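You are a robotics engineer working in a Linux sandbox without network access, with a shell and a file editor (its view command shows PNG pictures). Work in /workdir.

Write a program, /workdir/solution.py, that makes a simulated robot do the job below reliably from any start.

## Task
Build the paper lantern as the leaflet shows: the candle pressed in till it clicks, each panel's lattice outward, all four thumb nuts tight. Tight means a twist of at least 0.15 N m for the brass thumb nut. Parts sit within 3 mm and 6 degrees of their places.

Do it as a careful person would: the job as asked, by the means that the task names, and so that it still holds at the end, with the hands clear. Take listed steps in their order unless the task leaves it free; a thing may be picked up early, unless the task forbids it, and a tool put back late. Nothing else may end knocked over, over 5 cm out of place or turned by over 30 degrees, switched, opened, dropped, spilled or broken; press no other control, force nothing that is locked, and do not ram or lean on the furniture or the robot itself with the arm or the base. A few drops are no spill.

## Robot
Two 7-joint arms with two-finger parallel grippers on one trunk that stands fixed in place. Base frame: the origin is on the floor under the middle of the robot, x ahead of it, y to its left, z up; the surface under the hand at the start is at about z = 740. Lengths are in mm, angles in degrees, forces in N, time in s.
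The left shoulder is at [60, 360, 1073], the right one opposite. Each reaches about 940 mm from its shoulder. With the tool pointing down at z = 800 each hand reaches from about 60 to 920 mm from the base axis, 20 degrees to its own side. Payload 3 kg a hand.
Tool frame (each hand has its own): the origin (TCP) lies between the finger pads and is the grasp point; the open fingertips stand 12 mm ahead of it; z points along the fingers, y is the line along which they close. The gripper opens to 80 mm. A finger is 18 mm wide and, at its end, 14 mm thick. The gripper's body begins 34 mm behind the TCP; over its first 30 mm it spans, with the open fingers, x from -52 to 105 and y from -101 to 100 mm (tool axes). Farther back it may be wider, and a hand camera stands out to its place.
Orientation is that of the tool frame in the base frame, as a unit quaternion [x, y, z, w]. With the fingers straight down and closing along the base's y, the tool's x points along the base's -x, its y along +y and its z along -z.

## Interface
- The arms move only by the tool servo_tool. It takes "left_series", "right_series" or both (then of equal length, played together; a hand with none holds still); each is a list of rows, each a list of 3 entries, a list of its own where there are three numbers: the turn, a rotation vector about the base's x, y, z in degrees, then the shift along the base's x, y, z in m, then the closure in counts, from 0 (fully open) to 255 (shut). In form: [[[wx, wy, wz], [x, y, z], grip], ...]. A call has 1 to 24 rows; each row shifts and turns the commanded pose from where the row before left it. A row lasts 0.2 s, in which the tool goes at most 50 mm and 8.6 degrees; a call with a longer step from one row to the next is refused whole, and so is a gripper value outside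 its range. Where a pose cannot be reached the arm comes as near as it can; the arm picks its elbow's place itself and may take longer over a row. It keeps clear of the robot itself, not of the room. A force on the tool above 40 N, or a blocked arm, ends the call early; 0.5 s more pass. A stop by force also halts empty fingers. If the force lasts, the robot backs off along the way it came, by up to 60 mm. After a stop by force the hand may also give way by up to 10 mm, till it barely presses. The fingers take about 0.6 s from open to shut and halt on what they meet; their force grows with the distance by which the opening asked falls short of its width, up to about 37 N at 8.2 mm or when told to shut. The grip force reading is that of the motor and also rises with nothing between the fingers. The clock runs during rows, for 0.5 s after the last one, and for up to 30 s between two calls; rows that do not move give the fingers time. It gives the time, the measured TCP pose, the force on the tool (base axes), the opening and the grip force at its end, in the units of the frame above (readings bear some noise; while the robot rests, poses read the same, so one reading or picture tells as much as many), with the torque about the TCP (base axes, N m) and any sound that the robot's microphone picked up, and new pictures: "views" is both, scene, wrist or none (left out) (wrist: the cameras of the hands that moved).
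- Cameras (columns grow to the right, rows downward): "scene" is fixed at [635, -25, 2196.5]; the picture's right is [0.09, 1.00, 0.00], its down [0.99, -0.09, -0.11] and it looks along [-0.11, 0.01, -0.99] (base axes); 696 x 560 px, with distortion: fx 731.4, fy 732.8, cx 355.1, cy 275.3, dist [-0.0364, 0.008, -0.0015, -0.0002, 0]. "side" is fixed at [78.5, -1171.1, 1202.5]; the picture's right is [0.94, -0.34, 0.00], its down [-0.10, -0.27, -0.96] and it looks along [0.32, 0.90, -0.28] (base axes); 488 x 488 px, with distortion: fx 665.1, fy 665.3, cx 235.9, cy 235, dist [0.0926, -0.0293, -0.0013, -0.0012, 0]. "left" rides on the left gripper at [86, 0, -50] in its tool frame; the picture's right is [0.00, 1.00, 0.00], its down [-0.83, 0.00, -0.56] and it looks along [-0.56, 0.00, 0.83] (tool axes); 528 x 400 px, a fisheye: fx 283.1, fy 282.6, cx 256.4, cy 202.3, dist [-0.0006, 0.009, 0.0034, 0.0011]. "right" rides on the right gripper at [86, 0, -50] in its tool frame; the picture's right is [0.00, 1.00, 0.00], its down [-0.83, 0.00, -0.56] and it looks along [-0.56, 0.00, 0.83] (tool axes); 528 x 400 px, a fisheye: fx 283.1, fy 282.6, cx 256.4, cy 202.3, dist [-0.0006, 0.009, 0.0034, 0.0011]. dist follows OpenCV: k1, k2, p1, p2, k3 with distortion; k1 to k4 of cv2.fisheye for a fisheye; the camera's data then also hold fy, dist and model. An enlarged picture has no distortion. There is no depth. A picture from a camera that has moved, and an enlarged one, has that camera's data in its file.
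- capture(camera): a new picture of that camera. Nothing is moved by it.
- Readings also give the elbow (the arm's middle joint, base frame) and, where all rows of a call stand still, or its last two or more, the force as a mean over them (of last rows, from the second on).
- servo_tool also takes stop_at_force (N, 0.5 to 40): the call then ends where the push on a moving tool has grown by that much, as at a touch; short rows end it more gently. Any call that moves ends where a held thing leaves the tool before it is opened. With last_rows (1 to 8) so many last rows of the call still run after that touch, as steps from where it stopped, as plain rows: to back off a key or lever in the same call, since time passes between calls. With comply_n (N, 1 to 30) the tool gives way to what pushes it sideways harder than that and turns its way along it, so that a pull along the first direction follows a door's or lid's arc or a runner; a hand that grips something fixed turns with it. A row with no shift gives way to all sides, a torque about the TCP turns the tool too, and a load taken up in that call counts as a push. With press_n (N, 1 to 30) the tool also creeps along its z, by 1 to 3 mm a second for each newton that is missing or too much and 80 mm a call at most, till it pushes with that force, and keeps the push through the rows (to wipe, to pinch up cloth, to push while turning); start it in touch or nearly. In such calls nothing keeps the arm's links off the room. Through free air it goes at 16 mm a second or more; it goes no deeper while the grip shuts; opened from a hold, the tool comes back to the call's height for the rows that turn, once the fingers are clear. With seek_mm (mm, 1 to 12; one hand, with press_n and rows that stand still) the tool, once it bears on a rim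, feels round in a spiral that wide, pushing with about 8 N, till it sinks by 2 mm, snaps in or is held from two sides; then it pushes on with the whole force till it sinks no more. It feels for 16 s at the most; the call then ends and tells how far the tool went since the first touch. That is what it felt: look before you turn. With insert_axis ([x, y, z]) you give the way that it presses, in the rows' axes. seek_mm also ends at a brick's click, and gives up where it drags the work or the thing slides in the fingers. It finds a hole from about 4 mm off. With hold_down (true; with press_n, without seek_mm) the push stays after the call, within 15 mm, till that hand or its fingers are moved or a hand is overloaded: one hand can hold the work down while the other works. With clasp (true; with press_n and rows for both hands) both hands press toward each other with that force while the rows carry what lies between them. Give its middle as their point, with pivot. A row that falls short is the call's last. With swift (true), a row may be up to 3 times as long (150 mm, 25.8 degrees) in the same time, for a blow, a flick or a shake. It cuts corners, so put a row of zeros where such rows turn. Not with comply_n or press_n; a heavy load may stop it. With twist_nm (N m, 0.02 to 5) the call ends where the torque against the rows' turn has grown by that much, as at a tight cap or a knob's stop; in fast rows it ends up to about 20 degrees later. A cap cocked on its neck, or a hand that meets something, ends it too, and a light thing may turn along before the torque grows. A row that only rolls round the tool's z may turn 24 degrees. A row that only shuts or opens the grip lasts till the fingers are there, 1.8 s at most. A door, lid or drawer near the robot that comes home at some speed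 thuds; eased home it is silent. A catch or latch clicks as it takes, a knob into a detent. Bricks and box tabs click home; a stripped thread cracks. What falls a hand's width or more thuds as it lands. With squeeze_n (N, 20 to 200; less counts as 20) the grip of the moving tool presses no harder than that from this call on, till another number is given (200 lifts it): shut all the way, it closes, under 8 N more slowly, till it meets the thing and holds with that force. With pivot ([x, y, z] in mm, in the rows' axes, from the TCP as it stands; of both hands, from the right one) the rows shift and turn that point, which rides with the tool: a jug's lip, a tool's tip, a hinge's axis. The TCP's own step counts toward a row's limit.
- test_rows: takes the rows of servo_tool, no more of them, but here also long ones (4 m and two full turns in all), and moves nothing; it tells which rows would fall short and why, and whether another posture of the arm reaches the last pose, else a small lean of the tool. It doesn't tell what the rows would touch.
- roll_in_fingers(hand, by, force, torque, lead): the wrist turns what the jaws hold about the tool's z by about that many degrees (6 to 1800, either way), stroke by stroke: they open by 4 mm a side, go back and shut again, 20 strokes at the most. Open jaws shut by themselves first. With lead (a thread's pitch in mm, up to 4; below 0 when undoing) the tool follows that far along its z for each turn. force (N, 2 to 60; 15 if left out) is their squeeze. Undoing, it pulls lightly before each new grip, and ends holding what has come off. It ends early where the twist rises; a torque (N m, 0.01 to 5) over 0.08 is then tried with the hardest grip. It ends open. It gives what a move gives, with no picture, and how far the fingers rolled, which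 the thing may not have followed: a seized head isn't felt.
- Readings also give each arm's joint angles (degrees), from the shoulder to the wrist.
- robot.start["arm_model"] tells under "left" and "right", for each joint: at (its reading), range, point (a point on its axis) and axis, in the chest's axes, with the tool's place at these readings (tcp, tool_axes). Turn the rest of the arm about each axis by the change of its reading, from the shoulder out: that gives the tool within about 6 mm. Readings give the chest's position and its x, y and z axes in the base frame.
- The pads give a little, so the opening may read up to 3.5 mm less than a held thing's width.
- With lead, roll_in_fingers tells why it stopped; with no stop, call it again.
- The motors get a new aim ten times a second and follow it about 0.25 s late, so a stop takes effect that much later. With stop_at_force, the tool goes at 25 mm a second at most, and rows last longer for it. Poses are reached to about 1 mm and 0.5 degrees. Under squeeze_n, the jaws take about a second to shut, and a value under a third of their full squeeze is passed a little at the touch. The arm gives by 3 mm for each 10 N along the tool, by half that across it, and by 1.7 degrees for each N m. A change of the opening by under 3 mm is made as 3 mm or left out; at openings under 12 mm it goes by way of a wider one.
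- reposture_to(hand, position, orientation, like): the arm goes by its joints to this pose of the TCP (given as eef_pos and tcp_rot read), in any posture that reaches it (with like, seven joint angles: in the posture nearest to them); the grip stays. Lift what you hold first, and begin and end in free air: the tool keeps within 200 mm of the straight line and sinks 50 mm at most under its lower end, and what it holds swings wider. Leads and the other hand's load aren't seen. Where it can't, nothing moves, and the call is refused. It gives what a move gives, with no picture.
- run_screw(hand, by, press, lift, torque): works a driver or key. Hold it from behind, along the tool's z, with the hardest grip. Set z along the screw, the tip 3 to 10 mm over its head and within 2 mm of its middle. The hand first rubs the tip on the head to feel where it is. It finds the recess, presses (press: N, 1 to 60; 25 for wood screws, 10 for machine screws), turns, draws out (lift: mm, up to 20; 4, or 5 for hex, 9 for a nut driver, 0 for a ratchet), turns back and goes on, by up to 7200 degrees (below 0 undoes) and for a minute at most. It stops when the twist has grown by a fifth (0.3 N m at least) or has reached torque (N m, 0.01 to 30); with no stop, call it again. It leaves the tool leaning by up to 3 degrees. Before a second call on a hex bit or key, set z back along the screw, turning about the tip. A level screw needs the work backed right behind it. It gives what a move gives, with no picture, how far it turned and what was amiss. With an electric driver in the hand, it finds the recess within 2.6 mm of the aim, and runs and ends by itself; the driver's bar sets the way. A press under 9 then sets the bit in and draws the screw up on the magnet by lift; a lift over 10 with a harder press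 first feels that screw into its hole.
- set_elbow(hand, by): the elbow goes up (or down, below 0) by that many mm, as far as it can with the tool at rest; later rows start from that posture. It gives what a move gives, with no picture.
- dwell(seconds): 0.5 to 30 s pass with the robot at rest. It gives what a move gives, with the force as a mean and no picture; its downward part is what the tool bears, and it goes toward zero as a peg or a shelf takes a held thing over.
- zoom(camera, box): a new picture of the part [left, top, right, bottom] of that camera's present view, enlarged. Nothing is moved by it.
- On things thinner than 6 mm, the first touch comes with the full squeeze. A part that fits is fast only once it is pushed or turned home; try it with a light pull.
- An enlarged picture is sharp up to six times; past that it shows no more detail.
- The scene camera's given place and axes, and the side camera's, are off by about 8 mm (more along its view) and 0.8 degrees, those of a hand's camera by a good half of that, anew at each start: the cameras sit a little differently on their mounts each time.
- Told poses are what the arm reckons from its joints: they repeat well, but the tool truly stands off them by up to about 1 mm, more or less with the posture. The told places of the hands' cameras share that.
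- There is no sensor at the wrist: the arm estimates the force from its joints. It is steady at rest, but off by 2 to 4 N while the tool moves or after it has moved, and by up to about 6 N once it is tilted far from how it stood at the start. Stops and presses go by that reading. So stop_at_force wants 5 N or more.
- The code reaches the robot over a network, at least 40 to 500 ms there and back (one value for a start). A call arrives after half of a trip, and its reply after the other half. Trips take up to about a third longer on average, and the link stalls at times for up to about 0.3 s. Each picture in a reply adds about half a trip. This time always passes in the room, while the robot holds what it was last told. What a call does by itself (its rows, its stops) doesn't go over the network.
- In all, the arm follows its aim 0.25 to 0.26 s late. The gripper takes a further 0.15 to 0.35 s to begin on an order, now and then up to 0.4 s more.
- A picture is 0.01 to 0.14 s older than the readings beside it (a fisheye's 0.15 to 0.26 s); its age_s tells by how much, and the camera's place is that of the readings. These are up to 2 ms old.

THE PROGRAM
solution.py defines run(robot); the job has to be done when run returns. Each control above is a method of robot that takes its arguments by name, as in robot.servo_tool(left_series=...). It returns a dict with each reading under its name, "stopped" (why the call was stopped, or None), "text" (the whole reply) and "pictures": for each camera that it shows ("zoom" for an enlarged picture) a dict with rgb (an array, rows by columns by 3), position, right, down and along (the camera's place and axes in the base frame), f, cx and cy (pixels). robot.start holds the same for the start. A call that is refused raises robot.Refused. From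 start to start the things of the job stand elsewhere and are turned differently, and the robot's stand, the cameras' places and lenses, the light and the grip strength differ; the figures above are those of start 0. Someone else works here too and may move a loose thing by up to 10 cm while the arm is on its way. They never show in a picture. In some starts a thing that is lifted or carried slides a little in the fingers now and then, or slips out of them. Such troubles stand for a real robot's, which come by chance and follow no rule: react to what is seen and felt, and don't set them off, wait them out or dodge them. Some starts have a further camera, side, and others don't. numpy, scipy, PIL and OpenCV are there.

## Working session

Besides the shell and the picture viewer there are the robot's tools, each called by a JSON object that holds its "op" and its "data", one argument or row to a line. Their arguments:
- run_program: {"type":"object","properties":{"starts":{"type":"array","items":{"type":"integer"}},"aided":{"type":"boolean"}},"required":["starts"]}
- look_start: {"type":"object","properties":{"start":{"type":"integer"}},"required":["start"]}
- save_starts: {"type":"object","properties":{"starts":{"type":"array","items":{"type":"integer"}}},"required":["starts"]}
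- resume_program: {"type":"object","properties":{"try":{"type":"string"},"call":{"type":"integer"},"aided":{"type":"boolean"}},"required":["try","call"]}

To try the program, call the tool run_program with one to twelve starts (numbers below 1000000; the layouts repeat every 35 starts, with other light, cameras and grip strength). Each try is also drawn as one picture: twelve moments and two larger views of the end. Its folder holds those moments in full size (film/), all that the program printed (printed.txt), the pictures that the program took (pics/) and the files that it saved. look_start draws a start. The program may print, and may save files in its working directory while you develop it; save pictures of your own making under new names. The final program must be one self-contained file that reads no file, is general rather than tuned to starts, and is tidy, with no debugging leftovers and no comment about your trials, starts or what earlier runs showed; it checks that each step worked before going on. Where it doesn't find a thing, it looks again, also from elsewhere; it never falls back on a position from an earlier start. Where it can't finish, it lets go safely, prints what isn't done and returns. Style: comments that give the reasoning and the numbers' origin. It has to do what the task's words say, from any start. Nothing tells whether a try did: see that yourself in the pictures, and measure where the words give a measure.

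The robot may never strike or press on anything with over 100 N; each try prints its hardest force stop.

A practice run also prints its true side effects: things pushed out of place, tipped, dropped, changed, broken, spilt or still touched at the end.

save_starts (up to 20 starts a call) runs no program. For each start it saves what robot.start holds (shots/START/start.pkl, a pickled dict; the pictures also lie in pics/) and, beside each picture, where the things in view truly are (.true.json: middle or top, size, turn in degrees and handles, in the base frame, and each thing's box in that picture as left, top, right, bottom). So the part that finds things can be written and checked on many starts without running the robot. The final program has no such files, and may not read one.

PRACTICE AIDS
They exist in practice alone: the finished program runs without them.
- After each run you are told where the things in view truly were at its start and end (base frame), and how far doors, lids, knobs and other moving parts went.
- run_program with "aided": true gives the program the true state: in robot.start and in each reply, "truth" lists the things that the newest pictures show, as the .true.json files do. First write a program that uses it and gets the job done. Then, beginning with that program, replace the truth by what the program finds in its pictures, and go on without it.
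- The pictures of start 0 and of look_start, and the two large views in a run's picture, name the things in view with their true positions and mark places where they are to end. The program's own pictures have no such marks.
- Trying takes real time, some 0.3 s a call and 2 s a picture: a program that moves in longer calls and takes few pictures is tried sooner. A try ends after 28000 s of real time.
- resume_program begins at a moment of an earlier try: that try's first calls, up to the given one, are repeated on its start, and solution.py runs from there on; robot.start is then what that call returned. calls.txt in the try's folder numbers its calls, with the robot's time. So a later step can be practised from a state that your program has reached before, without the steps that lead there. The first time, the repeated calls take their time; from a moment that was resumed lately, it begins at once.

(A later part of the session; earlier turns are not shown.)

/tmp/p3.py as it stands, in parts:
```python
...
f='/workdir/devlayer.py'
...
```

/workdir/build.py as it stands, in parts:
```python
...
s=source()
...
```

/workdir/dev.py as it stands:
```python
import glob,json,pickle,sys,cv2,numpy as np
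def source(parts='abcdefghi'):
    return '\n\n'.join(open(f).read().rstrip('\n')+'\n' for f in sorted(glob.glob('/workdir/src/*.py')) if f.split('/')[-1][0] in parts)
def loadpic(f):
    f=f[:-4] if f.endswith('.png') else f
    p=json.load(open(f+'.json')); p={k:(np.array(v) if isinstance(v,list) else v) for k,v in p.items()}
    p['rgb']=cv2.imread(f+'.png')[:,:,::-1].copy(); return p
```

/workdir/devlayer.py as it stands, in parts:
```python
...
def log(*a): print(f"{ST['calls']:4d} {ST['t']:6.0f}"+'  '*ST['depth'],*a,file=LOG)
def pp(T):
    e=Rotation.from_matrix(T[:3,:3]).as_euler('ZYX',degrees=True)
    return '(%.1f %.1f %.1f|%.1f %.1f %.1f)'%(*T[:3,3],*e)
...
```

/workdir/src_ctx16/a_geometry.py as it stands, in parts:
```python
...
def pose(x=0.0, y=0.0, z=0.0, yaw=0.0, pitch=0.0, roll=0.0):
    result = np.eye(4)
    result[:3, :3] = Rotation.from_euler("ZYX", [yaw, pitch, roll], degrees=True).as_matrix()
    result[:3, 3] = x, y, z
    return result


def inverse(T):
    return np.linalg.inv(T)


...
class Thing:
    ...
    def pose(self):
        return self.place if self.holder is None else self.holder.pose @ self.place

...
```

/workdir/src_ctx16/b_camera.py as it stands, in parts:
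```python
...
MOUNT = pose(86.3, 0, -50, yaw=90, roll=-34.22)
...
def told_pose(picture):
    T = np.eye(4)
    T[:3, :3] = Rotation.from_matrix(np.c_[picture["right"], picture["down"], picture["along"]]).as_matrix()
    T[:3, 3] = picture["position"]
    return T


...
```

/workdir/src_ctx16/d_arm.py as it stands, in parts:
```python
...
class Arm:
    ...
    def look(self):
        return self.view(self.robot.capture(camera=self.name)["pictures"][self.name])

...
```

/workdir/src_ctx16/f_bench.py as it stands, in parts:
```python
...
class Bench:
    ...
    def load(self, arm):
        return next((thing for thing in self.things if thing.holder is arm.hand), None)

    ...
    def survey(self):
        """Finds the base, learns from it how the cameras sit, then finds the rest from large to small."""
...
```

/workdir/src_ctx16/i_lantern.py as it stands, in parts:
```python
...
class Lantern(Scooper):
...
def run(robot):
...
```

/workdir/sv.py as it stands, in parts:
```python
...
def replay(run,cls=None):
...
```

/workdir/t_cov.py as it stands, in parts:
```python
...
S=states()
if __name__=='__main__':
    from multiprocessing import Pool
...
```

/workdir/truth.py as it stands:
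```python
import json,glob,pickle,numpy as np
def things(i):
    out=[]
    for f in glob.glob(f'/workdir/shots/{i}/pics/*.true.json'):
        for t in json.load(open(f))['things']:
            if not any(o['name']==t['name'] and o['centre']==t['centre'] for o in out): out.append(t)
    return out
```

```bash
cd /workdir && cat tw.py | head -60; nproc; cat > t_cal3.py <<'EOF'
from sv import *
import tw
from multiprocessing import Pool
def one(run):
    i=int(run.split('start')[1])
    b=replay(run); f0=tw.fit; store=[]
    def fit2(views,unk,things,span,parts=None):
        if len(views)==5 and not any(views is s for s in store): store.append(views)
        return f0(views,unk,things,span,parts)
    tw.fit=fit2
    out=[]
    class Stop(Exception): pass
    cal=b.calibrate
    def cal2(a):
        try: cal(a); ok=1
        except Setback: ok=0
        V=store[-1]; m0=a.mount.pose.copy(); base0=b.base.pose.copy()
        s0=f0(V,[(b.base,(5,5,0,0,0,3))],b.things,2,[b.base])[0]
        for it in range(2): s=f0(V,[(b.base,(5,5,0,0,0,3)),(a.mount,(4,4,4,1,1,1),np.eye(4))],b.things,12,[b.base])[0]
        d0,d1=(inverse(MOUNT)@m0)[:3,3],(inverse(MOUNT)@a.mount.pose)[:3,3]
        out.append(f'{run} {a.name:5} ok{ok} {s0:.2f} {s:.2f} tips {d0} base {d1} diff {d1-d0}')
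        a.mount.pose=m0; b.base.pose=base0
        if a.name=='right': raise Stop
    b.calibrate=cal2
    try: b.survey()
    except Stop: pass
    except Exception as e: out.append(f'{run} {e!r}')
    tw.fit=f0
    return '\n'.join(out)
if __name__=='__main__':
    runs=[r.split('/')[1] for r in sorted(glob.glob('runs/06[679]_start*'))]
    with Pool(4) as p:
        for o in p.imap(one,runs): print(o,flush=True)
EOF
OMP_NUM_THREADS=1 timeout 560 python3 t_cal3.py
```

```text
from dev import *
exec(source())
from truth import things as _things
def tworld(i):
    W=[]; T=_things(i); 
    for t in T:
        x,y,z=t['centre']; n=t['name']; a=t['yaw']
        if n=='lantern base': W.append(Thing('base',pose(x,y,740,a)))
        if n=='lantern top frame': W.append(Thing('frame',pose(x,y,740,a)))
        if n=='brass thumb nut': W.append(Thing('nut',pose(x,y,740,a)))
        if n=='lantern post': W.append(Thing('post',pose(x,y,768,a)))
        if n=='paper panel': W.append(Thing('panel',pose(x,y,748,a)))
        if n=='candle': W.append(Thing('candle',pose(x,y,758,a+180)@pose(pitch=90)@pose(z=-27.5)))
    for k,n,m in (('post stand','lantern post',0),('panel stand','paper panel',0)):
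        P=[t for t in T if t['name']==n]; c=np.mean([t['centre'] for t in P],0)
        W.append(Thing(k,pose(c[0],c[1],740,P[0]['yaw'])))
    return W
def draw(view,things,scale=1):
    im=np.clip(view.rgb,0,255).astype(np.uint8)[:,:,::-1].copy()
    if scale!=1: im=cv2.resize(im,None,fx=scale,fy=scale,interpolation=cv2.INTER_CUBIC)
    for t in things:
        T=t.pose; P=apply(T,np.concatenate([s.edge_points for s in t.solids])); G=np.concatenate([s.edge_tangents for s in t.solids])@T[:3,:3].T
        e=find_edges(view,P,G,things,0.8)
        if e is None: continue
        uv=(view.project(P[e[0]])+.5)*scale-.5
        for (u,v),w in zip(uv,e[4]): cv2.circle(im,(int(round(u)),int(round(v))),0 if scale*view.lens.focal[0]<700 else 1,(255,255,0) if w>0 else (255,0,255),-1)
    return im
def mkgroup(kind):
    t=Thing(kind,pose(600,0,740)); g=[t]
    if kind=='post stand': g+=[Thing('post',pose(30*i,30*j,28),t) for i,j in CORNERS]
    if kind=='panel stand': g+=[Thing('panel',pose(0,y,8),t) for y in(-60,-20,20,60)]
    if kind=='candle': t.pose=pose(600,0,758,pitch=90)
    return g
2
066_start122 left  ok1 0.98 0.98 tips [ 3.47 -0.62 -1.28] base [ 3.52  0.01 -0.86] diff [0.05 0.63 0.42]
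066_start122 right ok1 0.98 0.98 tips [ 3.52 -2.88 -7.71] base [ 4.03 -0.79 -8.11] diff [ 0.51  2.09 -0.41]
066_start123 left  ok1 0.94 0.98 tips [-0.16 -1.86  4.19] base [ 0.06 -0.05  4.95] diff [0.23 1.81 0.76]
066_start123 right ok1 0.98 0.98 tips [-1.77 -2.12  2.09] base [-1.99 -2.24  1.69] diff [-0.21 -0.12 -0.41]
066_start124 left  ok1 0.95 0.97 tips [  2.82  -1.73 -11.68] base [  2.91  -0.88 -13.05] diff [ 0.09  0.85 -1.37]
066_start124 right ok1 0.88 0.99 tips [-0.66  1.43 -4.57] base [-1.17  5.29 -5.04] diff [-0.51  3.86 -0.47]
066_start125 left  ok1 0.98 0.98 tips [-3.41  4.89 -4.99] base [-3.47  5.97 -5.2 ] diff [-0.05  1.08 -0.2 ]
066_start125 right ok1 0.98 0.98 tips [ 2.7  -3.21 -5.74] base [ 3.01 -2.39 -5.97] diff [ 0.31  0.82 -0.23]
066_start126 left  ok1 0.99 0.99 tips [-0.49 -0.83 -3.98] base [-0.88 -0.1  -4.26] diff [-0.39  0.73 -0.29]
066_start126 right ok1 0.98 0.98 tips [2.83 2.76 4.23] base [3.26 3.69 3.29] diff [ 0.43  0.93 -0.94]
066_start127 left  ok1 0.97 0.98 tips [-1.87  0.6   0.22] base [-1.69  0.08 -0.15] diff [ 0.18 -0.52 -0.36]
066_start127 right ok1 0.98 0.99 tips [ 2.52 -1.74 -1.31] base [ 2.86 -1.16 -2.34] diff [ 0.34  0.58 -1.03]
066_start128 left  ok1 0.94 0.94 tips [ 2.83 -4.82  4.95] base [ 3.23 -3.57  4.88] diff [ 0.4   1.25 -0.07]
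066_start128 right ok1 0.99 0.99 tips [0.88 4.51 2.77] base [0.6  6.19 2.17] diff [-0.28  1.68 -0.6 ]
066_start129 left  ok1 0.98 0.98 tips [ 3.23  2.07 -3.48] base [ 2.97  2.59 -3.57] diff [-0.25  0.52 -0.1 ]
066_start129 right ok1 0.98 0.98 tips [1.95 0.14 4.61] base [2.34 1.08 3.83] diff [ 0.39  0.94 -0.78]
066_start130 left  ok1 0.97 0.96 tips [ 2.39  0.02 -2.82] base [ 2.2   1.19 -2.68] diff [-0.18  1.17  0.15]
066_start130 right ok1 0.98 0.99 tips [-2.33 -0.74 -2.02] base [-2.31 -0.09 -2.33] diff [ 0.02  0.64 -0.31]
066_start131 left  ok1 0.97 0.96 tips [ -1.11  -0.67 -11.37] base [ -0.93   0.71 -11.11] diff [0.18 1.38 0.26]
066_start131 right ok1 0.98 0.98 tips [ 2.27 -2.81 -2.07] base [ 2.28 -1.52 -3.09] diff [ 0.01  1.28 -1.03]
066_start132 left  ok1 0.99 0.99 tips [-4.42  0.68 10.67] base [-4.41  1.03 10.57] diff [ 0.01  0.35 -0.1 ]
066_start132 right ok1 0.89 0.98 tips [-2.    4.58 -0.16] base [-1.25  8.51 -1.23] diff [ 0.76  3.93 -1.07]
066_start133 left  ok1 0.97 0.98 tips [0.62 4.41 7.85] base [0.24 5.18 7.28] diff [-0.38  0.77 -0.57]
066_start133 right ok1 0.97 0.98 tips [-4.58  3.52 14.86] base [-4.78  4.72 14.03] diff [-0.2   1.2  -0.83]
067_start134 left  ok1 0.96 0.98 tips [ -3.03  -4.37 -11.81] base [ -3.02  -3.84 -13.22] diff [ 0.01  0.52 -1.41]
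067_start134 right ok1 0.99 0.98 tips [ 7.78 -3.31  3.64] base [ 7.98 -3.05  3.33] diff [ 0.2   0.26 -0.31]
067_start135 left  ok1 0.96 0.96 tips [ 0.45  2.21 -1.75] base [ 0.26  1.99 -2.18] diff [-0.19 -0.21 -0.43]
067_start135 right ok1 0.99 0.99 tips [ 1.09 -3.63  2.49] base [ 2.05 -2.17  1.77] diff [ 0.96  1.45 -0.73]
067_start136 left  ok1 0.86 0.89 tips [-1.55 -4.52  0.71] base [0.12 1.21 2.15] diff [1.67 5.72 1.44]
067_start136 right ok1 0.96 0.98 tips [-0.04 -0.03 -2.11] base [-0.07  1.63 -2.05] diff [-0.04  1.66  0.06]
067_start137 left  ok1 0.96 0.96 tips [ 2.89 -3.19 -3.28] base [ 2.76 -3.08 -3.81] diff [-0.13  0.12 -0.53]
067_start137 right ok1 0.98 0.99 tips [-6.87 -1.18 -5.98] base [-6.72  0.66 -6.71] diff [ 0.15  1.84 -0.73]
067_start138 left  ok1 0.97 0.97 tips [ 0.79 -4.37 -1.34] base [ 0.76 -3.99 -1.52] diff [-0.03  0.37 -0.18]
067_start138 right ok1 0.99 0.99 tips [-1.31  1.66  5.52] base [-0.41  3.86  5.02] diff [ 0.91  2.21 -0.5 ]
067_start139 left  ok1 0.98 0.98 tips [-4.35  1.84 -2.85] base [-4.07  3.06 -2.56] diff [0.28 1.21 0.29]
067_start139 right ok1 0.97 0.98 tips [ 3.23 -1.57 -5.25] base [ 4.04  0.68 -5.79] diff [ 0.8   2.25 -0.54]
067_start140 left  ok1 0.98 0.99 tips [-4.62 -2.31  8.33] base [-4.36 -1.63  8.48] diff [0.26 0.67 0.15]
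067_start140 right ok1 0.99 0.99 tips [-1.77 -1.02  3.25] base [-1.29  1.47  2.57] diff [ 0.48  2.49 -0.68]
067_start141 left  ok1 0.92 0.93 tips [ 1.32 -5.58  3.8 ] base [ 0.52 -5.46  3.37] diff [-0.8   0.13 -0.43]
067_start141 right ok1 0.97 0.99 tips [ 1.16 -1.94 -4.99] base [ 1.19 -0.79 -5.93] diff [ 0.02  1.16 -0.94]
067_start142 left  ok1 0.99 0.99 tips [-2.86  0.74 -1.6 ] base [-2.32  2.98 -1.52] diff [0.54 2.24 0.08]
067_start142 right ok1 0.98 0.98 tips [-2.5   1.07 -5.74] base [-2.6   2.84 -6.2 ] diff [-0.1   1.77 -0.46]
067_start143 left  ok1 0.98 0.98 tips [ 2.27 -6.56 -5.38] base [ 2.36 -6.16 -5.76] diff [ 0.09  0.4  -0.38]
067_start143 right ok1 0.98 0.99 tips [ 0.56  1.85 -8.33] base [ 0.49  3.01 -8.8 ] diff [-0.07  1.15 -0.47]
067_start144 left  ok1 0.79 0.85 tips [-2.08 -5.33 -2.57] base [-4.24  1.82 -0.02] diff [-2.16  7.15  2.55]
067_start144 right ok1 0.97 0.98 tips [ 1.9   2.07 -1.9 ] base [ 2.17  3.91 -2.3 ] diff [ 0.27  1.84 -0.39]
067_start145 left  ok1 0.95 0.96 tips [-2.65 -0.88  3.1 ] base [-2.99  0.38  2.77] diff [-0.34  1.26 -0.32]
067_start145 right ok1 0.85 0.99 tips [ -0.15  -0.86 -11.66] base [ -0.08   0.26 -13.73] diff [ 0.08  1.11 -2.07]
069_start146 left  ok1 0.97 0.97 tips [ 3.56  4.93 -1.79] base [ 3.47  6.03 -2.75] diff [-0.09  1.1  -0.96]
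069_start146 right ok1 0.96 0.97 tips [0.78 3.12 0.03] base [ 0.11  2.04 -0.67] diff [-0.67 -1.08 -0.7 ]
069_start147 left  ok1 0.94 0.95 tips [ 2.65  1.01 -3.57] base [ 2.23  2.31 -4.07] diff [-0.42  1.3  -0.5 ]
069_start147 right ok1 0.99 0.99 tips [-5.69  0.3   8.09] base [-5.67  1.99  7.77] diff [ 0.02  1.69 -0.32]
069_start148 left  ok1 0.96 0.96 tips [ 3.5  -4.82  1.58] base [ 2.92 -4.09  1.28] diff [-0.58  0.73 -0.3 ]
069_start148 right ok1 0.98 0.98 tips [-5.89 -2.88  9.92] base [-6.05 -1.78  8.87] diff [-0.16  1.1  -1.05]
069_start149 left  ok1 0.95 0.96 tips [-4.19  4.91 -5.69] base [-3.82  6.37 -5.46] diff [0.37 1.46 0.23]
069_start149 right ok0 0.21 0.99 tips [ -3.74   2.56 -11.05] base [ -1.73   4.6  -16.43] diff [ 2.01  2.03 -5.39]
069_start150 left  ok1 0.97 0.97 tips [-1.46 -2.57 15.6 ] base [-1.77 -1.29 15.67] diff [-0.32  1.28  0.06]
069_start150 right ok1 0.98 0.98 tips [-0.51  0.29  3.36] base [-0.25  2.53  2.99] diff [ 0.26  2.23 -0.36]
069_start151 left  ok1 0.94 0.95 tips [ 0.45  3.52 -8.7 ] base [ 0.17  5.82 -8.38] diff [-0.28  2.3   0.32]
069_start151 right ok1 0.97 0.98 tips [ 2.06 -0.46  2.64] base [2.45 1.   1.96] diff [ 0.38  1.46 -0.68]
069_start152 left  ok1 0.95 0.96 tips [0.01 1.12 5.6 ] base [-0.33  0.41  4.76] diff [-0.34 -0.71 -0.85]
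069_start152 right ok1 0.94 0.92 tips [5.12 0.18 0.55] base [ 5.41  3.25 -0.67] diff [ 0.29  3.07 -1.22]
069_start153 left  ok1 0.97 0.97 tips [ 5.61 -0.13 14.62] base [ 5.38  0.   14.63] diff [-0.23  0.13  0.  ]
069_start153 right ok1 0.98 0.98 tips [ 0.31 -0.74  0.98] base [ 0.81 -0.1   0.18] diff [ 0.49  0.64 -0.81]
069_start154 left  ok1 0.98 0.98 tips [ 5.63 -2.3   2.29] base [ 5.98 -1.54  2.2 ] diff [ 0.36  0.76 -0.09]
069_start154 right ok1 0.82 0.85 tips [ 4.45  1.77 -7.58] base [ 3.41  4.1  -7.24] diff [-1.04  2.33  0.34]
069_start155 left  ok1 0.87 0.94 tips [-0.75  4.76  1.25] base [-0.16  7.59  1.58] diff [0.6  2.83 0.33]
069_start155 right ok1 0.99 0.98 tips [ 1.63 -3.35  6.97] base [ 1.62 -2.01  7.13] diff [-0.01  1.34  0.16]
069_start156 left  ok1 0.94 0.94 tips [ -0.85   0.02 -11.06] base [ -0.19   1.51 -10.56] diff [0.67 1.49 0.51]
069_start156 right ok1 0.98 0.99 tips [ 0.25  3.55 -1.38] base [ 0.47  4.91 -2.48] diff [ 0.22  1.35 -1.11]
069_start157 left  ok1 0.91 0.90 tips [ 2.54  0.55 -5.83] base [ 3.23  2.37 -5.8 ] diff [0.7  1.83 0.03]
069_start157 right ok1 0.98 0.99 tips [ 0.72  0.46 -6.27] base [ 0.93  3.23 -6.61] diff [ 0.21  2.77 -0.35]
```

{"op": "save_starts", "data": {
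  "starts": [149,145,124,134,150,131,156,153,133]
}}

```text
shots/149: start.pkl, pics/000_scene.true.json, pics/000_right.true.json, pics/000_left.true.json, pics/000_side.true.json
shots/145: start.pkl, pics/000_scene.true.json, pics/000_right.true.json, pics/000_left.true.json, pics/000_side.true.json
shots/124: start.pkl, pics/000_scene.true.json, pics/000_right.true.json, pics/000_left.true.json, pics/000_side.true.json
shots/134: start.pkl, pics/000_scene.true.json, pics/000_right.true.json, pics/000_left.true.json, pics/000_side.true.json
shots/150: start.pkl, pics/000_scene.true.json, pics/000_right.true.json, pics/000_left.true.json, pics/000_side.true.json
shots/131: start.pkl, pics/000_scene.true.json, pics/000_right.true.json, pics/000_left.true.json, pics/000_side.true.json
shots/156: start.pkl, pics/000_scene.true.json, pics/000_right.true.json, pics/000_left.true.json, pics/000_side.true.json
shots/153: start.pkl, pics/000_scene.true.json, pics/000_right.true.json, pics/000_left.true.json, pics/000_side.true.json
shots/133: start.pkl, pics/000_scene.true.json, pics/000_right.true.json, pics/000_left.true.json, pics/000_side.true.json
```

```bash
cd /workdir && cat > t_told.py <<'EOF'
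from sv import *
D=[]
for d in sorted(glob.glob('shots/*/start.pkl'),key=lambda f:int(f.split('/')[1])):
    S=pickle.load(open(d,'rb')); o=[]
    for n in('left','right'):
        T=pose(*S[n+'_eef_pos']); T[:3,:3]=Rotation.from_quat(S[n+'_tcp_rot']).as_matrix()
        E=inverse(MOUNT)@inverse(T)@told_pose(S['pictures'][n]); o.append(pp(E)); D.append(E[:3,3])
    print(d.split('/')[1],*o)
D=np.array(D); k=np.abs(D[:,2])<0.6
print(D[k].mean(0),D[k].std(0),k.sum(),len(D))
EOF
python3 t_told.py; grep -n "MOUNT" src/*.py devlayer.py
```

```text
0 (0.6 0.0 -0.6|-0.01 -0.00 0.05) (0.2 -0.6 -0.2|0.02 0.07 -0.07)
1 (-0.9 0.5 -0.3|-0.04 0.06 -0.10) (-0.6 -0.1 0.3|0.03 -0.04 -0.03)
2 (0.0 0.7 0.1|0.01 -0.02 -0.01) (-0.2 0.4 0.4|0.03 -0.01 -0.00)
3 (0.5 0.5 -0.5|-0.07 -0.09 -0.04) (0.5 0.2 0.3|-0.01 -0.07 0.01)
4 (-0.5 -0.0 -0.7|0.03 -0.02 -0.05) (-0.5 -0.4 -0.0|0.00 -0.01 -0.02)
5 (-0.6 0.3 -0.4|0.09 0.01 0.04) (-0.4 -0.6 -0.4|0.09 -0.04 -0.05)
6 (0.6 0.3 -0.2|-0.08 -0.05 0.08) (0.6 -0.1 0.3|-0.07 0.00 0.09)
7 (-0.8 0.7 -0.3|-0.01 0.00 -0.04) (-0.8 -0.4 0.4|-0.03 -0.02 -0.01)
8 (-0.6 -0.3 -0.7|-0.02 -0.08 -0.05) (-0.4 -0.4 -0.1|-0.02 -0.10 -0.04)
9 (0.8 0.4 -0.6|0.05 -0.10 -0.03) (0.8 -0.1 0.2|0.01 -0.16 0.01)
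10 (-0.2 -0.5 0.0|-0.08 0.02 0.03) (-0.1 0.7 0.4|-0.08 -0.01 0.03)
11 (-0.5 0.5 -0.5|0.02 -0.05 -0.05) (-0.4 -0.1 0.2|-0.01 -0.00 -0.03)
12 (-0.5 0.9 -0.5|0.07 0.00 -0.09) (-0.5 -0.4 0.4|0.04 0.02 -0.06)
13 (0.2 0.8 -0.3|-0.09 0.07 0.08) (0.4 0.4 0.5|-0.05 0.02 0.13)
14 (-0.3 0.1 -0.5|0.04 -0.02 -0.02) (-0.4 -0.3 -0.2|-0.01 0.06 0.06)
15 (-0.4 0.3 -0.6|-0.04 -0.09 0.01) (-0.5 -0.0 0.2|0.04 -0.08 -0.04)
16 (-0.3 0.1 -0.8|-0.02 0.13 -0.07) (-0.1 -0.5 -0.5|-0.00 0.07 -0.12)
17 (-0.6 1.1 0.0|0.03 -0.00 -0.07) (-0.5 0.5 0.5|-0.08 0.03 -0.07)
18 (-0.7 0.4 -0.4|-0.02 0.14 -0.01) (-0.6 -0.8 0.2|0.02 0.10 0.09)
19 (0.5 0.3 -0.3|-0.02 -0.07 -0.03) (0.6 0.0 0.1|-0.01 -0.06 0.01)
20 (0.3 1.1 0.0|0.07 0.01 -0.05) (-0.1 0.5 0.2|0.07 -0.00 -0.03)
21 (-0.4 0.2 -0.8|-0.03 -0.12 0.08) (-0.6 -0.7 -0.1|-0.03 -0.08 -0.01)
22 (-0.8 0.1 -0.4|0.05 0.08 -0.03) (-0.6 0.0 0.0|0.01 0.09 -0.04)
23 (-0.5 0.9 -0.0|0.07 0.07 -0.07) (-0.4 0.5 0.3|0.11 0.08 -0.15)
24 (0.3 -2.2 -0.7|-0.06 0.07 0.03) (0.6 -0.3 -0.1|0.01 0.02 0.13)
25 (0.2 0.0 -0.6|-0.02 0.07 0.04) (-0.1 -0.1 -0.2|0.02 0.10 0.08)
26 (-0.4 0.1 -0.8|0.02 0.01 -0.07) (-0.6 -0.4 -0.1|0.01 0.02 -0.10)
27 (-0.5 0.6 -0.2|0.02 -0.02 0.03) (-0.6 -0.2 -0.0|0.09 -0.03 -0.02)
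28 (-0.5 0.5 -0.2|0.05 0.04 -0.08) (-0.4 0.2 0.2|0.06 -0.01 -0.01)
29 (0.2 0.1 -1.0|-0.08 -0.04 0.05) (0.1 -0.4 -0.1|-0.04 -0.07 0.03)
30 (0.4 0.4 -0.6|0.07 -0.02 -0.05) (0.3 -0.4 0.3|0.00 0.00 -0.05)
31 (0.3 -0.3 -0.9|0.00 0.07 0.06) (0.6 -0.2 -0.2|0.00 0.01 0.03)
32 (-0.1 0.7 -0.1|0.02 -0.07 -0.11) (-0.1 0.4 0.4|-0.01 -0.06 -0.05)
33 (0.3 0.6 0.0|-0.07 -0.01 -0.06) (-0.1 0.6 0.7|-0.04 -0.00 -0.08)
34 (0.6 0.2 -0.5|-0.00 -0.03 -0.08) (0.7 0.0 0.1|0.04 -0.04 -0.03)
35 (-0.5 0.9 -0.1|-0.02 0.01 -0.03) (-0.7 0.2 0.3|-0.02 0.03 -0.02)
36 (0.5 0.1 -0.7|0.07 0.02 0.04) (0.4 -0.3 -0.2|0.04 0.13 -0.03)
37 (0.2 -0.2 -0.3|-0.02 -0.10 -0.06) (0.2 -0.1 -0.2|0.02 -0.11 -0.07)
38 (0.2 0.7 -0.2|0.04 0.04 -0.03) (0.4 0.5 0.4|0.04 -0.03 0.02)
39 (0.3 0.7 -0.1|-0.02 0.08 -0.04) (0.7 0.2 0.2|-0.02 -0.02 0.01)
124 (-0.5 0.5 1.6|-0.02 0.06 -0.02) (-0.4 0.4 0.3|0.05 0.09 -0.08)
131 (0.2 0.6 -0.2|-0.04 -0.06 -0.02) (0.3 0.2 0.4|-0.02 -0.07 -0.02)
133 (0.1 -0.2 -0.6|0.12 -0.02 -0.04) (0.2 -0.3 -0.1|0.09 0.04 -0.03)
134 (0.3 -0.2 1.1|0.02 0.00 -0.02) (0.0 -0.1 -0.0|0.09 -0.01 -0.05)
145 (0.1 -0.1 -0.4|0.07 -0.15 0.10) (0.1 -0.5 1.1|0.08 -0.11 0.03)
149 (-0.2 0.4 -0.6|0.04 -0.10 0.03) (-0.5 0.1 3.6|-0.05 -0.05 0.03)
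150 (0.0 -0.3 -1.0|0.07 0.01 -0.03) (0.3 -0.5 -0.5|0.04 -0.04 0.02)
153 (-0.5 -0.2 -0.6|0.05 -0.00 -0.04) (-0.1 -0.4 -0.3|0.08 -0.03 -0.10)
156 (-0.1 -0.1 -0.8|-0.02 0.07 0.11) (0.1 -0.4 -0.1|0.03 0.02 0.10)
[-0.06  0.13 -0.07] [0.47 0.46 0.3 ] 78 98
src/b_camera.py:6:MOUNT = pose(86.3, 0, -50, yaw=90, roll=-34.22)
src/b_camera.py:80:        self.tool = told_pose(picture) @ inverse(MOUNT)
src/d_arm.py:34:        self.mount = Thing("camera", MOUNT, solids=[])
src/d_arm.py:228:        return self.pulled_in(pose(*point[:2], height, yaw) @ pose(-(leaning @ MOUNT)[0, 3] - short) @ leaning)
src/e_plan.py:126:              if abs((grip.place @ MOUNT)[0, 3]) > 70],
src/f_bench.py:190:        origin = (T @ MOUNT)[:3, 3]
src/f_bench.py:206:            arm.mount.pose = MOUNT
src/f_bench.py:212:                arm.mount.pose = MOUNT @ pose(across, 0, along)
src/g_job.py:222:        gauged = kind == "panel" or (arm.aim @ MOUNT)[2, 2] > -0.35
src/g_job.py:341:        if kind == "panel" or (again and (seat.pose @ inverse(thing.place) @ MOUNT)[2, 2] > -0.35):
devlayer.py:85:    for a in ST['job'].arms: log('mount',pp(inverse(MOUNT)@a.mount.pose))
```

```bash
cd /workdir && cat build.py && cat x_survey.py && tail -40 src/i_lantern.py && cat devlayer.py | head -120
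```

```text
import sys
from dev import source
s=source()
if len(sys.argv)>1: s+='\n\n'+open('devlayer.py').read()
if len(sys.argv)>2: s+='\n\n'+open(sys.argv[2]).read()
open('solution.py','w').write(s)
def _b(s): s.survey()
Lantern.build=_b
                self.park(arm)

    def let_go(self, arm):
        """What is still held is lowered onto a free patch of the table and left there."""
        thing = self.load(arm)
        if thing is not None and self.holds(arm):
            self.rise_clear(arm)
            edge, low, tall = self.clearance(thing)
            reach = np.linalg.norm(GRID - arm.shoulder[:2], axis=-1)
            merit = np.min([edge, low, tall - 40, reach - 300, 750 - reach], 0)
            self.go(arm, pose(*GRID[np.unravel_index(merit.argmax(), merit.shape)] - thing.middle()[:2]) @ arm.aim)
            arm.sink_to(raised(arm.aim, TABLE - 5 - thing.corners()[:, 2].min()), 6)
            arm.open_to(self.grip.opening)
        if thing is not None:
            thing.hand_to(None)

    def leave(self):
        for arm in self.arms:
            try:
                self.let_go(arm)
                self.rise_clear(arm)
                self.park(arm)
            except (Setback, self.robot.Refused) as setback:
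                print("Setback:", setback)

    def report(self):
        missing = [f"{count - self.count(kind)} of {count} {name}" for kind, count, name in
                   (("candle", 1, "candle"), ("post", 4, "posts"), ("panel", 4, "panels"), ("frame", 1, "top frame"),
                    ("nut", 4, "thumb nuts")) if self.count(kind) < count]
        print("Not done, left to fit: " + ", ".join(missing) if missing else "The lantern is built.")


def run(robot):
    lantern = Lantern(robot)
    try:
        lantern.build()
    except (GiveUp, Setback, robot.Refused) as reason:
        print("Giving up:", reason)
    lantern.leave()
    lantern.report()
import time,traceback,functools,pickle,warnings
warnings.simplefilter('ignore')
np.set_printoptions(precision=2,suppress=True,linewidth=250)
LOG=open('log.txt','w',buffering=1); ST=dict(calls=0,t=0,depth=0,n=0,job=None)
def log(*a): print(f"{ST['calls']:4d} {ST['t']:6.0f}"+'  '*ST['depth'],*a,file=LOG)
def pp(T):
    e=Rotation.from_matrix(T[:3,:3]).as_euler('ZYX',degrees=True)
    return '(%.1f %.1f %.1f|%.1f %.1f %.1f)'%(*T[:3,3],*e)
def sh(x):
    if isinstance(x,Seat): return 'seat'+pp(x.pose)
    if isinstance(x,Thing): return x.kind+pp(x.pose)
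    if isinstance(x,Arm): return x.name
    if isinstance(x,Grip): return f'grip{pp(x.place)}c{x.cost:.1f}'
    if isinstance(x,np.ndarray): return pp(x) if x.shape==(4,4) else (str(x) if x.size<17 else '')
    if isinstance(x,tuple): return ' '.join(sh(y) for y in x)
    if isinstance(x,(float,np.floating)): return f'{x:.2f}'
    if isinstance(x,(int,str,bool,np.bool_,np.integer)) or x is None: return str(x)
    return ''
def draw(view,things):
    im=np.clip(view.rgb,0,255).astype(np.uint8)[:,:,::-1].copy()
    for t in things:
        if not len(t.edge_points): continue
        T=t.pose; P=apply(T,t.edge_points); G=t.edge_tangents@T[:3,:3].T
        e=find_edges(view,P,G,things,0.8)
        if e is None: continue
        for (u,v),w in zip(view.project(P[e[0]]),e[4]): cv2.circle(im,(int(round(u)),int(round(v))),0 if view.lens.focal[0]<500 else 1,(255,255,0) if w>0 else (255,0,255),-1)
    return im
def traced(f,name,enter=False):
    @functools.wraps(f)
    def g(*a,**k):
        if enter: log('>',name,*[sh(x) for x in a]); ST['depth']+=1
        try: r=f(*a,**k)
        except Setback as e:
            if not getattr(e,'told',0): log('!!',name,e); e.told=1
            raise
        finally:
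            if enter: ST['depth']-=1
        if not enter or r is not None: log(name,*[sh(x) for x in a if not enter],'=>',sh(r))
        return r
    return g
for c,names in ((Bench,'survey view_fingertips calibrate find_again find_anywhere look_for identify'),(Fitter,'make_way rake square_up drag draw_lantern_off grasp put lower release move_aside tip_up look_over'),(Lantern,'straighten stand_post_up stand_panel_up scoop_up first_shove skim place_base fit_candle press_candle fit_post fit_panel fit_frame fit_nut tighten finish')):
    for n in names.split():
        if hasattr(c,n): setattr(c,n,traced(getattr(c,n),n,True))
for c,names in ((Fitter,'plan line_up gauge_load choose_work_spot feel_around'),(Arm,'sink_to reposture'),(Arm,'twist_in_steps'),(Lantern,'bears_twist')):
    for n in names.split(): setattr(c,n,traced(getattr(c,n),n))
for n in 'groove_turn wick_turn lattice_turn hunt'.split(): globals()[n]=traced(globals()[n],n)
_search=search
def search(views,group,others,where):
    for r in _search(views,group,others,where): log('search',sh(group[0]),f'{r:.2f}'); yield r
_fit=fit
def fit(views,unknowns,things,span,parts=None):
    before=[u[0].pose for u in unknowns]; r=_fit(views,unknowns,things,span,parts)
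    P=parts or [u[0] for u in unknowns]; tag=''
    if r[0]<.7 and r.max()<.9 or r[0]<.55 and P[0].kind!='panel' or ST.get('all'):
        tag=f"f{ST['calls']}_{ST['n']}"; ST['n']+=1; cv2.imwrite(tag+'.jpg',draw(views[-1],list({id(t):t for t in [*P,*things]}.values())))
    log('fit',len(views),' '.join(f'{p.kind}:{s:.2f}' for p,s in zip(P,r) if s>0 or p is P[0]),'|',' '.join(u[0].kind+pp(inverse(b)@u[0].pose) for u,b in list(zip(unknowns,before))[:4]),tag)
    return r
_steer=Arm.steer_to
def steer_to(s,target,point=(0,0,0),tolerance=0.35):
    c=ST['calls']; _steer(s,target,point,tolerance); log('steer',ST['calls']-c,'miss',apply(target,point)-apply(s.hand.pose,point),'lag',s.aim[:3,3]-s.hand.pose[:3,3],'q7',s.reply[s.name+'_joint angles'][6],round(s.wrist_turn(s.aim)),'stretch',round(s.stretch(s.aim)))
Arm.steer_to=steer_to
class Spy:
    def __init__(s,r): s._r=r; s.start=r.start; s.Refused=r.Refused
    def __getattr__(s,n):
        f=getattr(s._r,n)
        def g(**k):
            r=f(**k); ST['calls']+=1; ST['t']=r.get('time_s',ST['t'])
            if n=='test_rows':
                if any('fall short' in key for key in r): log('test_rows',r['text'][:300].replace('\n',' '))
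            elif n=='roll_in_fingers': h=k['hand']; log('roll',r['stopped'],r.get('fingers rolled'),r.get('strokes'),r[h+'_eef_pos'],'F',r[h+'_ft_force'],'T',r[h+'_ft_torque'],r.get('heard'))
            elif (r.get('stopped') and 'stop_at_force' not in k) or r.get('heard'): log('STOP',r.get('stopped'),'heard',r.get('heard'))
            elif r.get('stopped'): h='left' if 'left_series' in k else 'right'; log('touch',r['stopped'][:18],'' if 'changed by as much' in r['stopped'] else r['stopped'],'F',r[h+'_ft_force'],'T',r[h+'_ft_torque'],'o',r[h+'_opening'])
            if 0: h='left' if 'left_series' in k else 'right'; log('shut',r[h+'_opening'],r[h+'_finger_force'])
            return r
        return g
_init=Lantern.__init__
def init(s,r): _init(s,r); ST['job']=s
Lantern.__init__=init
_run=run
def run(robot):
    t=time.time()
    try: _run(Spy(robot))
    except Exception: log(traceback.format_exc()); print(traceback.format_exc()[-600:])
    for th in ST['job'].things: log('end',sh(th))
    for a in ST['job'].arms: log('mount',pp(inverse(MOUNT)@a.mount.pose))
    print(f"real {time.time()-t:.0f}s cpu {time.process_time():.0f}s sim {ST['t']:.0f}s calls {ST['calls']}")

_lf=Bench.look_for
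def lf(s,thing):
    dump(s,f"state{ST['calls']}.pkl"); return _lf(s,thing)
Bench.look_for=lf
def dump(s,f):
    D=dict(things=[(t.kind,t.place,t.home,s.things.index(t.holder) if t.holder in s.things else (None if t.holder is None else [a.name for a in s.arms if a.hand is t.holder][0]),t in s.fitted) for t in s.things],aloft=[t.aloft for t in s.things],
      arms=[(a.mount.pose,a.balance,a.aim,a.closure,vars(a.lens)) for a in s.arms],clutter=s.clutter.astype(np.float32),heights=s.heights.astype(np.float32),table=s.table,field=s.field,work=s.work_spot,sorted=s.panels_sorted,
      grip=s.grip and (s.grip.place,s.grip.width),origin=s.origin and (s.origin.place,s.things.index(s.origin.holder) if s.origin.holder else None))
    pickle.dump(D,open(f,'wb'))
_attempt=Lantern.attempt
def attempt(s,step,done,tries):
    def st():
        if s.surveyed: dump(s,f"step{ST['calls']}.pkl"); log('joints',*[np.round(a.joints).astype(int) for a in s.arms])
        step()
    return _attempt(s,st,done,tries)
Lantern.attempt=attempt
_open=Arm.open_to
def open_to(s,w,**k):
    _open(s,w,**k)
    if w==0: log('shut',s.opening,s.reply[s.name+'_finger_force'])
Arm.open_to=open_to
```

```bash
cd /workdir && cat > x_told.py <<'EOF'
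_view=Arm.view
def view(s,picture):
    E=inverse(MOUNT)@inverse(s.hand.pose)@told_pose(picture)
    log('told',s.name,np.round(E[:3,3],2),np.round(Rotation.from_matrix(E[:3,:3]).as_rotvec(degrees=True),2),'base axes',np.round(told_pose(picture)[:3,3]-(s.hand.pose@MOUNT)[:3,3],2),picture.get('age_s'))
    return _view(s,picture)
Arm.view=view
def _b(s):
    for a in s.arms:
        a.look()
    s.survey()
Lantern.build=_b
EOF
python3 build.py dev x_told.py
```

```text
(no output)
```

{"op": "run_program", "data": {
  "starts": [149,24,150]
}}

```text
start 149: the program ran to its end; ended at 91 s after 46 calls; force stops 0; side effects: none; picture: runs/071_start149/film.png
truly, at the start (base frame, mm): lantern base middle [636.0, 112.0, 760.0], turned -85.0 degrees; lantern post middle [673.0, -68.0, 835.0], turned -22.0 degrees; paper panel middle [553.0, 282.0, 812.0], turned -78.0 degrees; lantern post middle [651.0, -123.0, 835.0], turned -112.0 degrees; paper panel middle [597.0, 291.0, 812.0], turned -78.0 degrees; lantern post middle [706.0, -146.0, 835.0], turned 68.0 degrees; paper panel middle [632.0, 298.0, 812.0], turned -78.0 degrees; lantern post middle [729.0, -90.0, 835.0], turned 158.0 degrees; paper panel middle [675.0, 307.0, 812.0], turned -78.0 degrees; lantern top frame middle [522.0, 535.0, 747.0], turned 13.0 degrees; candle middle [530.0, -149.0, 758.0], turned 158.0 degrees; brass thumb nut middle [802.0, -212.0, 748.0], turned 109.0 degrees; brass thumb nut middle [571.0, -270.0, 748.0], turned 101.0 degrees; brass thumb nut middle [882.0, -149.0, 748.0], turned 68.0 degrees; brass thumb nut middle [774.0, 98.0, 748.0], turned 152.0 degrees; panel stand middle [614.0, 295.0, 753.0], turned -78.0 degrees
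truly, at the end (base frame, mm): lantern base middle [636.0, 112.0, 760.0], turned -85.0 degrees; lantern post middle [673.0, -68.0, 835.0], turned -22.0 degrees; paper panel middle [553.0, 282.0, 812.0], turned -78.0 degrees; lantern post middle [651.0, -123.0, 835.0], turned -112.0 degrees; paper panel middle [597.0, 291.0, 812.0], turned -78.0 degrees; lantern post middle [706.0, -146.0, 835.0], turned 68.0 degrees; paper panel middle [632.0, 298.0, 812.0], turned -78.0 degrees; lantern post middle [729.0, -90.0, 835.0], turned 158.0 degrees; paper panel middle [675.0, 307.0, 812.0], turned -78.0 degrees; lantern top frame middle [522.0, 535.0, 747.0], turned 13.0 degrees; candle middle [530.0, -149.0, 758.0], turned 158.0 degrees; brass thumb nut middle [802.0, -212.0, 748.0], turned 109.0 degrees; brass thumb nut middle [571.0, -270.0, 748.0], turned 101.0 degrees; brass thumb nut middle [882.0, -149.0, 748.0], turned 68.0 degrees; brass thumb nut middle [774.0, 98.0, 748.0], turned 152.0 degrees
Giving up: the right camera's views don't agree
Not done, left to fit: 1 of 1 candle, 4 of 4 posts, 4 of 4 panels, 1 of 1 top frame, 4 of 4 thumb nuts
real 91s cpu 11s sim 91s calls 46

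start 24: the program ran to its end; ended at 94 s after 46 calls; force stops 0; side effects: none; picture: runs/071_start24/film.png
truly, at the start (base frame, mm): lantern base middle [520.0, -20.0, 760.0], turned -155.0 degrees; lantern post middle [708.0, -141.0, 835.0], turned -1.0 degrees; paper panel middle [679.0, 125.0, 812.0], turned -88.0 degrees; lantern post middle [707.0, -201.0, 835.0], turned -91.0 degrees; paper panel middle [723.0, 126.0, 812.0], turned -88.0 degrees; lantern post middle [767.0, -202.0, 835.0], turned 89.0 degrees; paper panel middle [759.0, 127.0, 812.0], turned -88.0 degrees; lantern post middle [768.0, -142.0, 835.0], turned 179.0 degrees; paper panel middle [803.0, 129.0, 812.0], turned -88.0 degrees; lantern top frame middle [705.0, 346.0, 747.0], turned 30.0 degrees; candle middle [621.0, -273.0, 758.0], turned -13.0 degrees; brass thumb nut middle [430.0, -338.0, 748.0], turned 112.0 degrees; brass thumb nut middle [495.0, -159.0, 748.0], turned -121.0 degrees; brass thumb nut middle [686.0, -265.0, 748.0], turned 67.0 degrees; brass thumb nut middle [672.0, -392.0, 748.0], turned -115.0 degrees; post stand middle [737.0, -172.0, 754.0], turned -91.0 degrees
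truly, at the end (base frame, mm): lantern base middle [520.0, -20.0, 760.0], turned -155.0 degrees; lantern post middle [708.0, -141.0, 835.0], turned -1.0 degrees; paper panel middle [679.0, 125.0, 812.0], turned -88.0 degrees; lantern post middle [707.0, -201.0, 835.0], turned -91.0 degrees; paper panel middle [723.0, 126.0, 812.0], turned -88.0 degrees; lantern post middle [767.0, -202.0, 835.0], turned 89.0 degrees; paper panel middle [759.0, 127.0, 812.0], turned -88.0 degrees; lantern post middle [768.0, -142.0, 835.0], turned 179.0 degrees; paper panel middle [803.0, 129.0, 812.0], turned -88.0 degrees; lantern top frame middle [705.0, 346.0, 747.0], turned 30.0 degrees; candle middle [621.0, -273.0, 758.0], turned -13.0 degrees; brass thumb nut middle [430.0, -338.0, 748.0], turned 112.0 degrees; brass thumb nut middle [495.0, -159.0, 748.0], turned -121.0 degrees; brass thumb nut middle [686.0, -265.0, 748.0], turned 67.0 degrees; brass thumb nut middle [672.0, -392.0, 748.0], turned -115.0 degrees
Not done, left to fit: 1 of 1 candle, 4 of 4 posts, 4 of 4 panels, 1 of 1 top frame, 4 of 4 thumb nuts
real 92s cpu 12s sim 94s calls 46

start 150: the program ran to its end; ended at 92 s after 46 calls; force stops 0; side effects: none; picture: runs/071_start150/film.png
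truly, at the start (base frame, mm): lantern base middle [728.0, 43.0, 760.0], turned 178.0 degrees; lantern post middle [660.0, -104.0, 835.0], turned 10.0 degrees; paper panel middle [548.0, 252.0, 812.0], turned -107.0 degrees; lantern post middle [670.0, -163.0, 835.0], turned -80.0 degrees; paper panel middle [591.0, 238.0, 812.0], turned -107.0 degrees; lantern post middle [729.0, -153.0, 835.0], turned 100.0 degrees; paper panel middle [625.0, 228.0, 812.0], turned -107.0 degrees; lantern post middle [719.0, -94.0, 835.0], turned -170.0 degrees; paper panel middle [667.0, 214.0, 812.0], turned -107.0 degrees; lantern top frame middle [589.0, 454.0, 747.0], turned -22.0 degrees; candle middle [568.0, 74.0, 758.0], turned 0.0 degrees; brass thumb nut middle [680.0, -392.0, 748.0], turned 91.0 degrees; brass thumb nut middle [764.0, -264.0, 748.0], turned -169.0 degrees; brass thumb nut middle [617.0, -295.0, 748.0], turned -143.0 degrees; brass thumb nut middle [501.0, -203.0, 748.0], turned -19.0 degrees; panel stand middle [608.0, 233.0, 753.0], turned -107.0 degrees
truly, at the end (base frame, mm): lantern base middle [728.0, 43.0, 760.0], turned 178.0 degrees; lantern post middle [660.0, -104.0, 835.0], turned 10.0 degrees; paper panel middle [548.0, 252.0, 812.0], turned -107.0 degrees; lantern post middle [670.0, -163.0, 835.0], turned -80.0 degrees; paper panel middle [591.0, 238.0, 812.0], turned -107.0 degrees; lantern post middle [729.0, -153.0, 835.0], turned 100.0 degrees; paper panel middle [625.0, 228.0, 812.0], turned -107.0 degrees; lantern post middle [719.0, -94.0, 835.0], turned -170.0 degrees; paper panel middle [667.0, 214.0, 812.0], turned -107.0 degrees; lantern top frame middle [589.0, 454.0, 747.0], turned -22.0 degrees; candle middle [568.0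, 74.0, 758.0], turned 0.0 degrees; brass thumb nut middle [680.0, -392.0, 748.0], turned 91.0 degrees; brass thumb nut middle [764.0, -264.0, 748.0], turned -169.0 degrees; brass thumb nut middle [617.0, -295.0, 748.0], turned -143.0 degrees; brass thumb nut middle [501.0, -203.0, 748.0], turned -19.0 degrees
Not done, left to fit: 1 of 1 candle, 4 of 4 posts, 4 of 4 panels, 1 of 1 top frame, 4 of 4 thumb nuts
real 98s cpu 18s sim 92s calls 46
```

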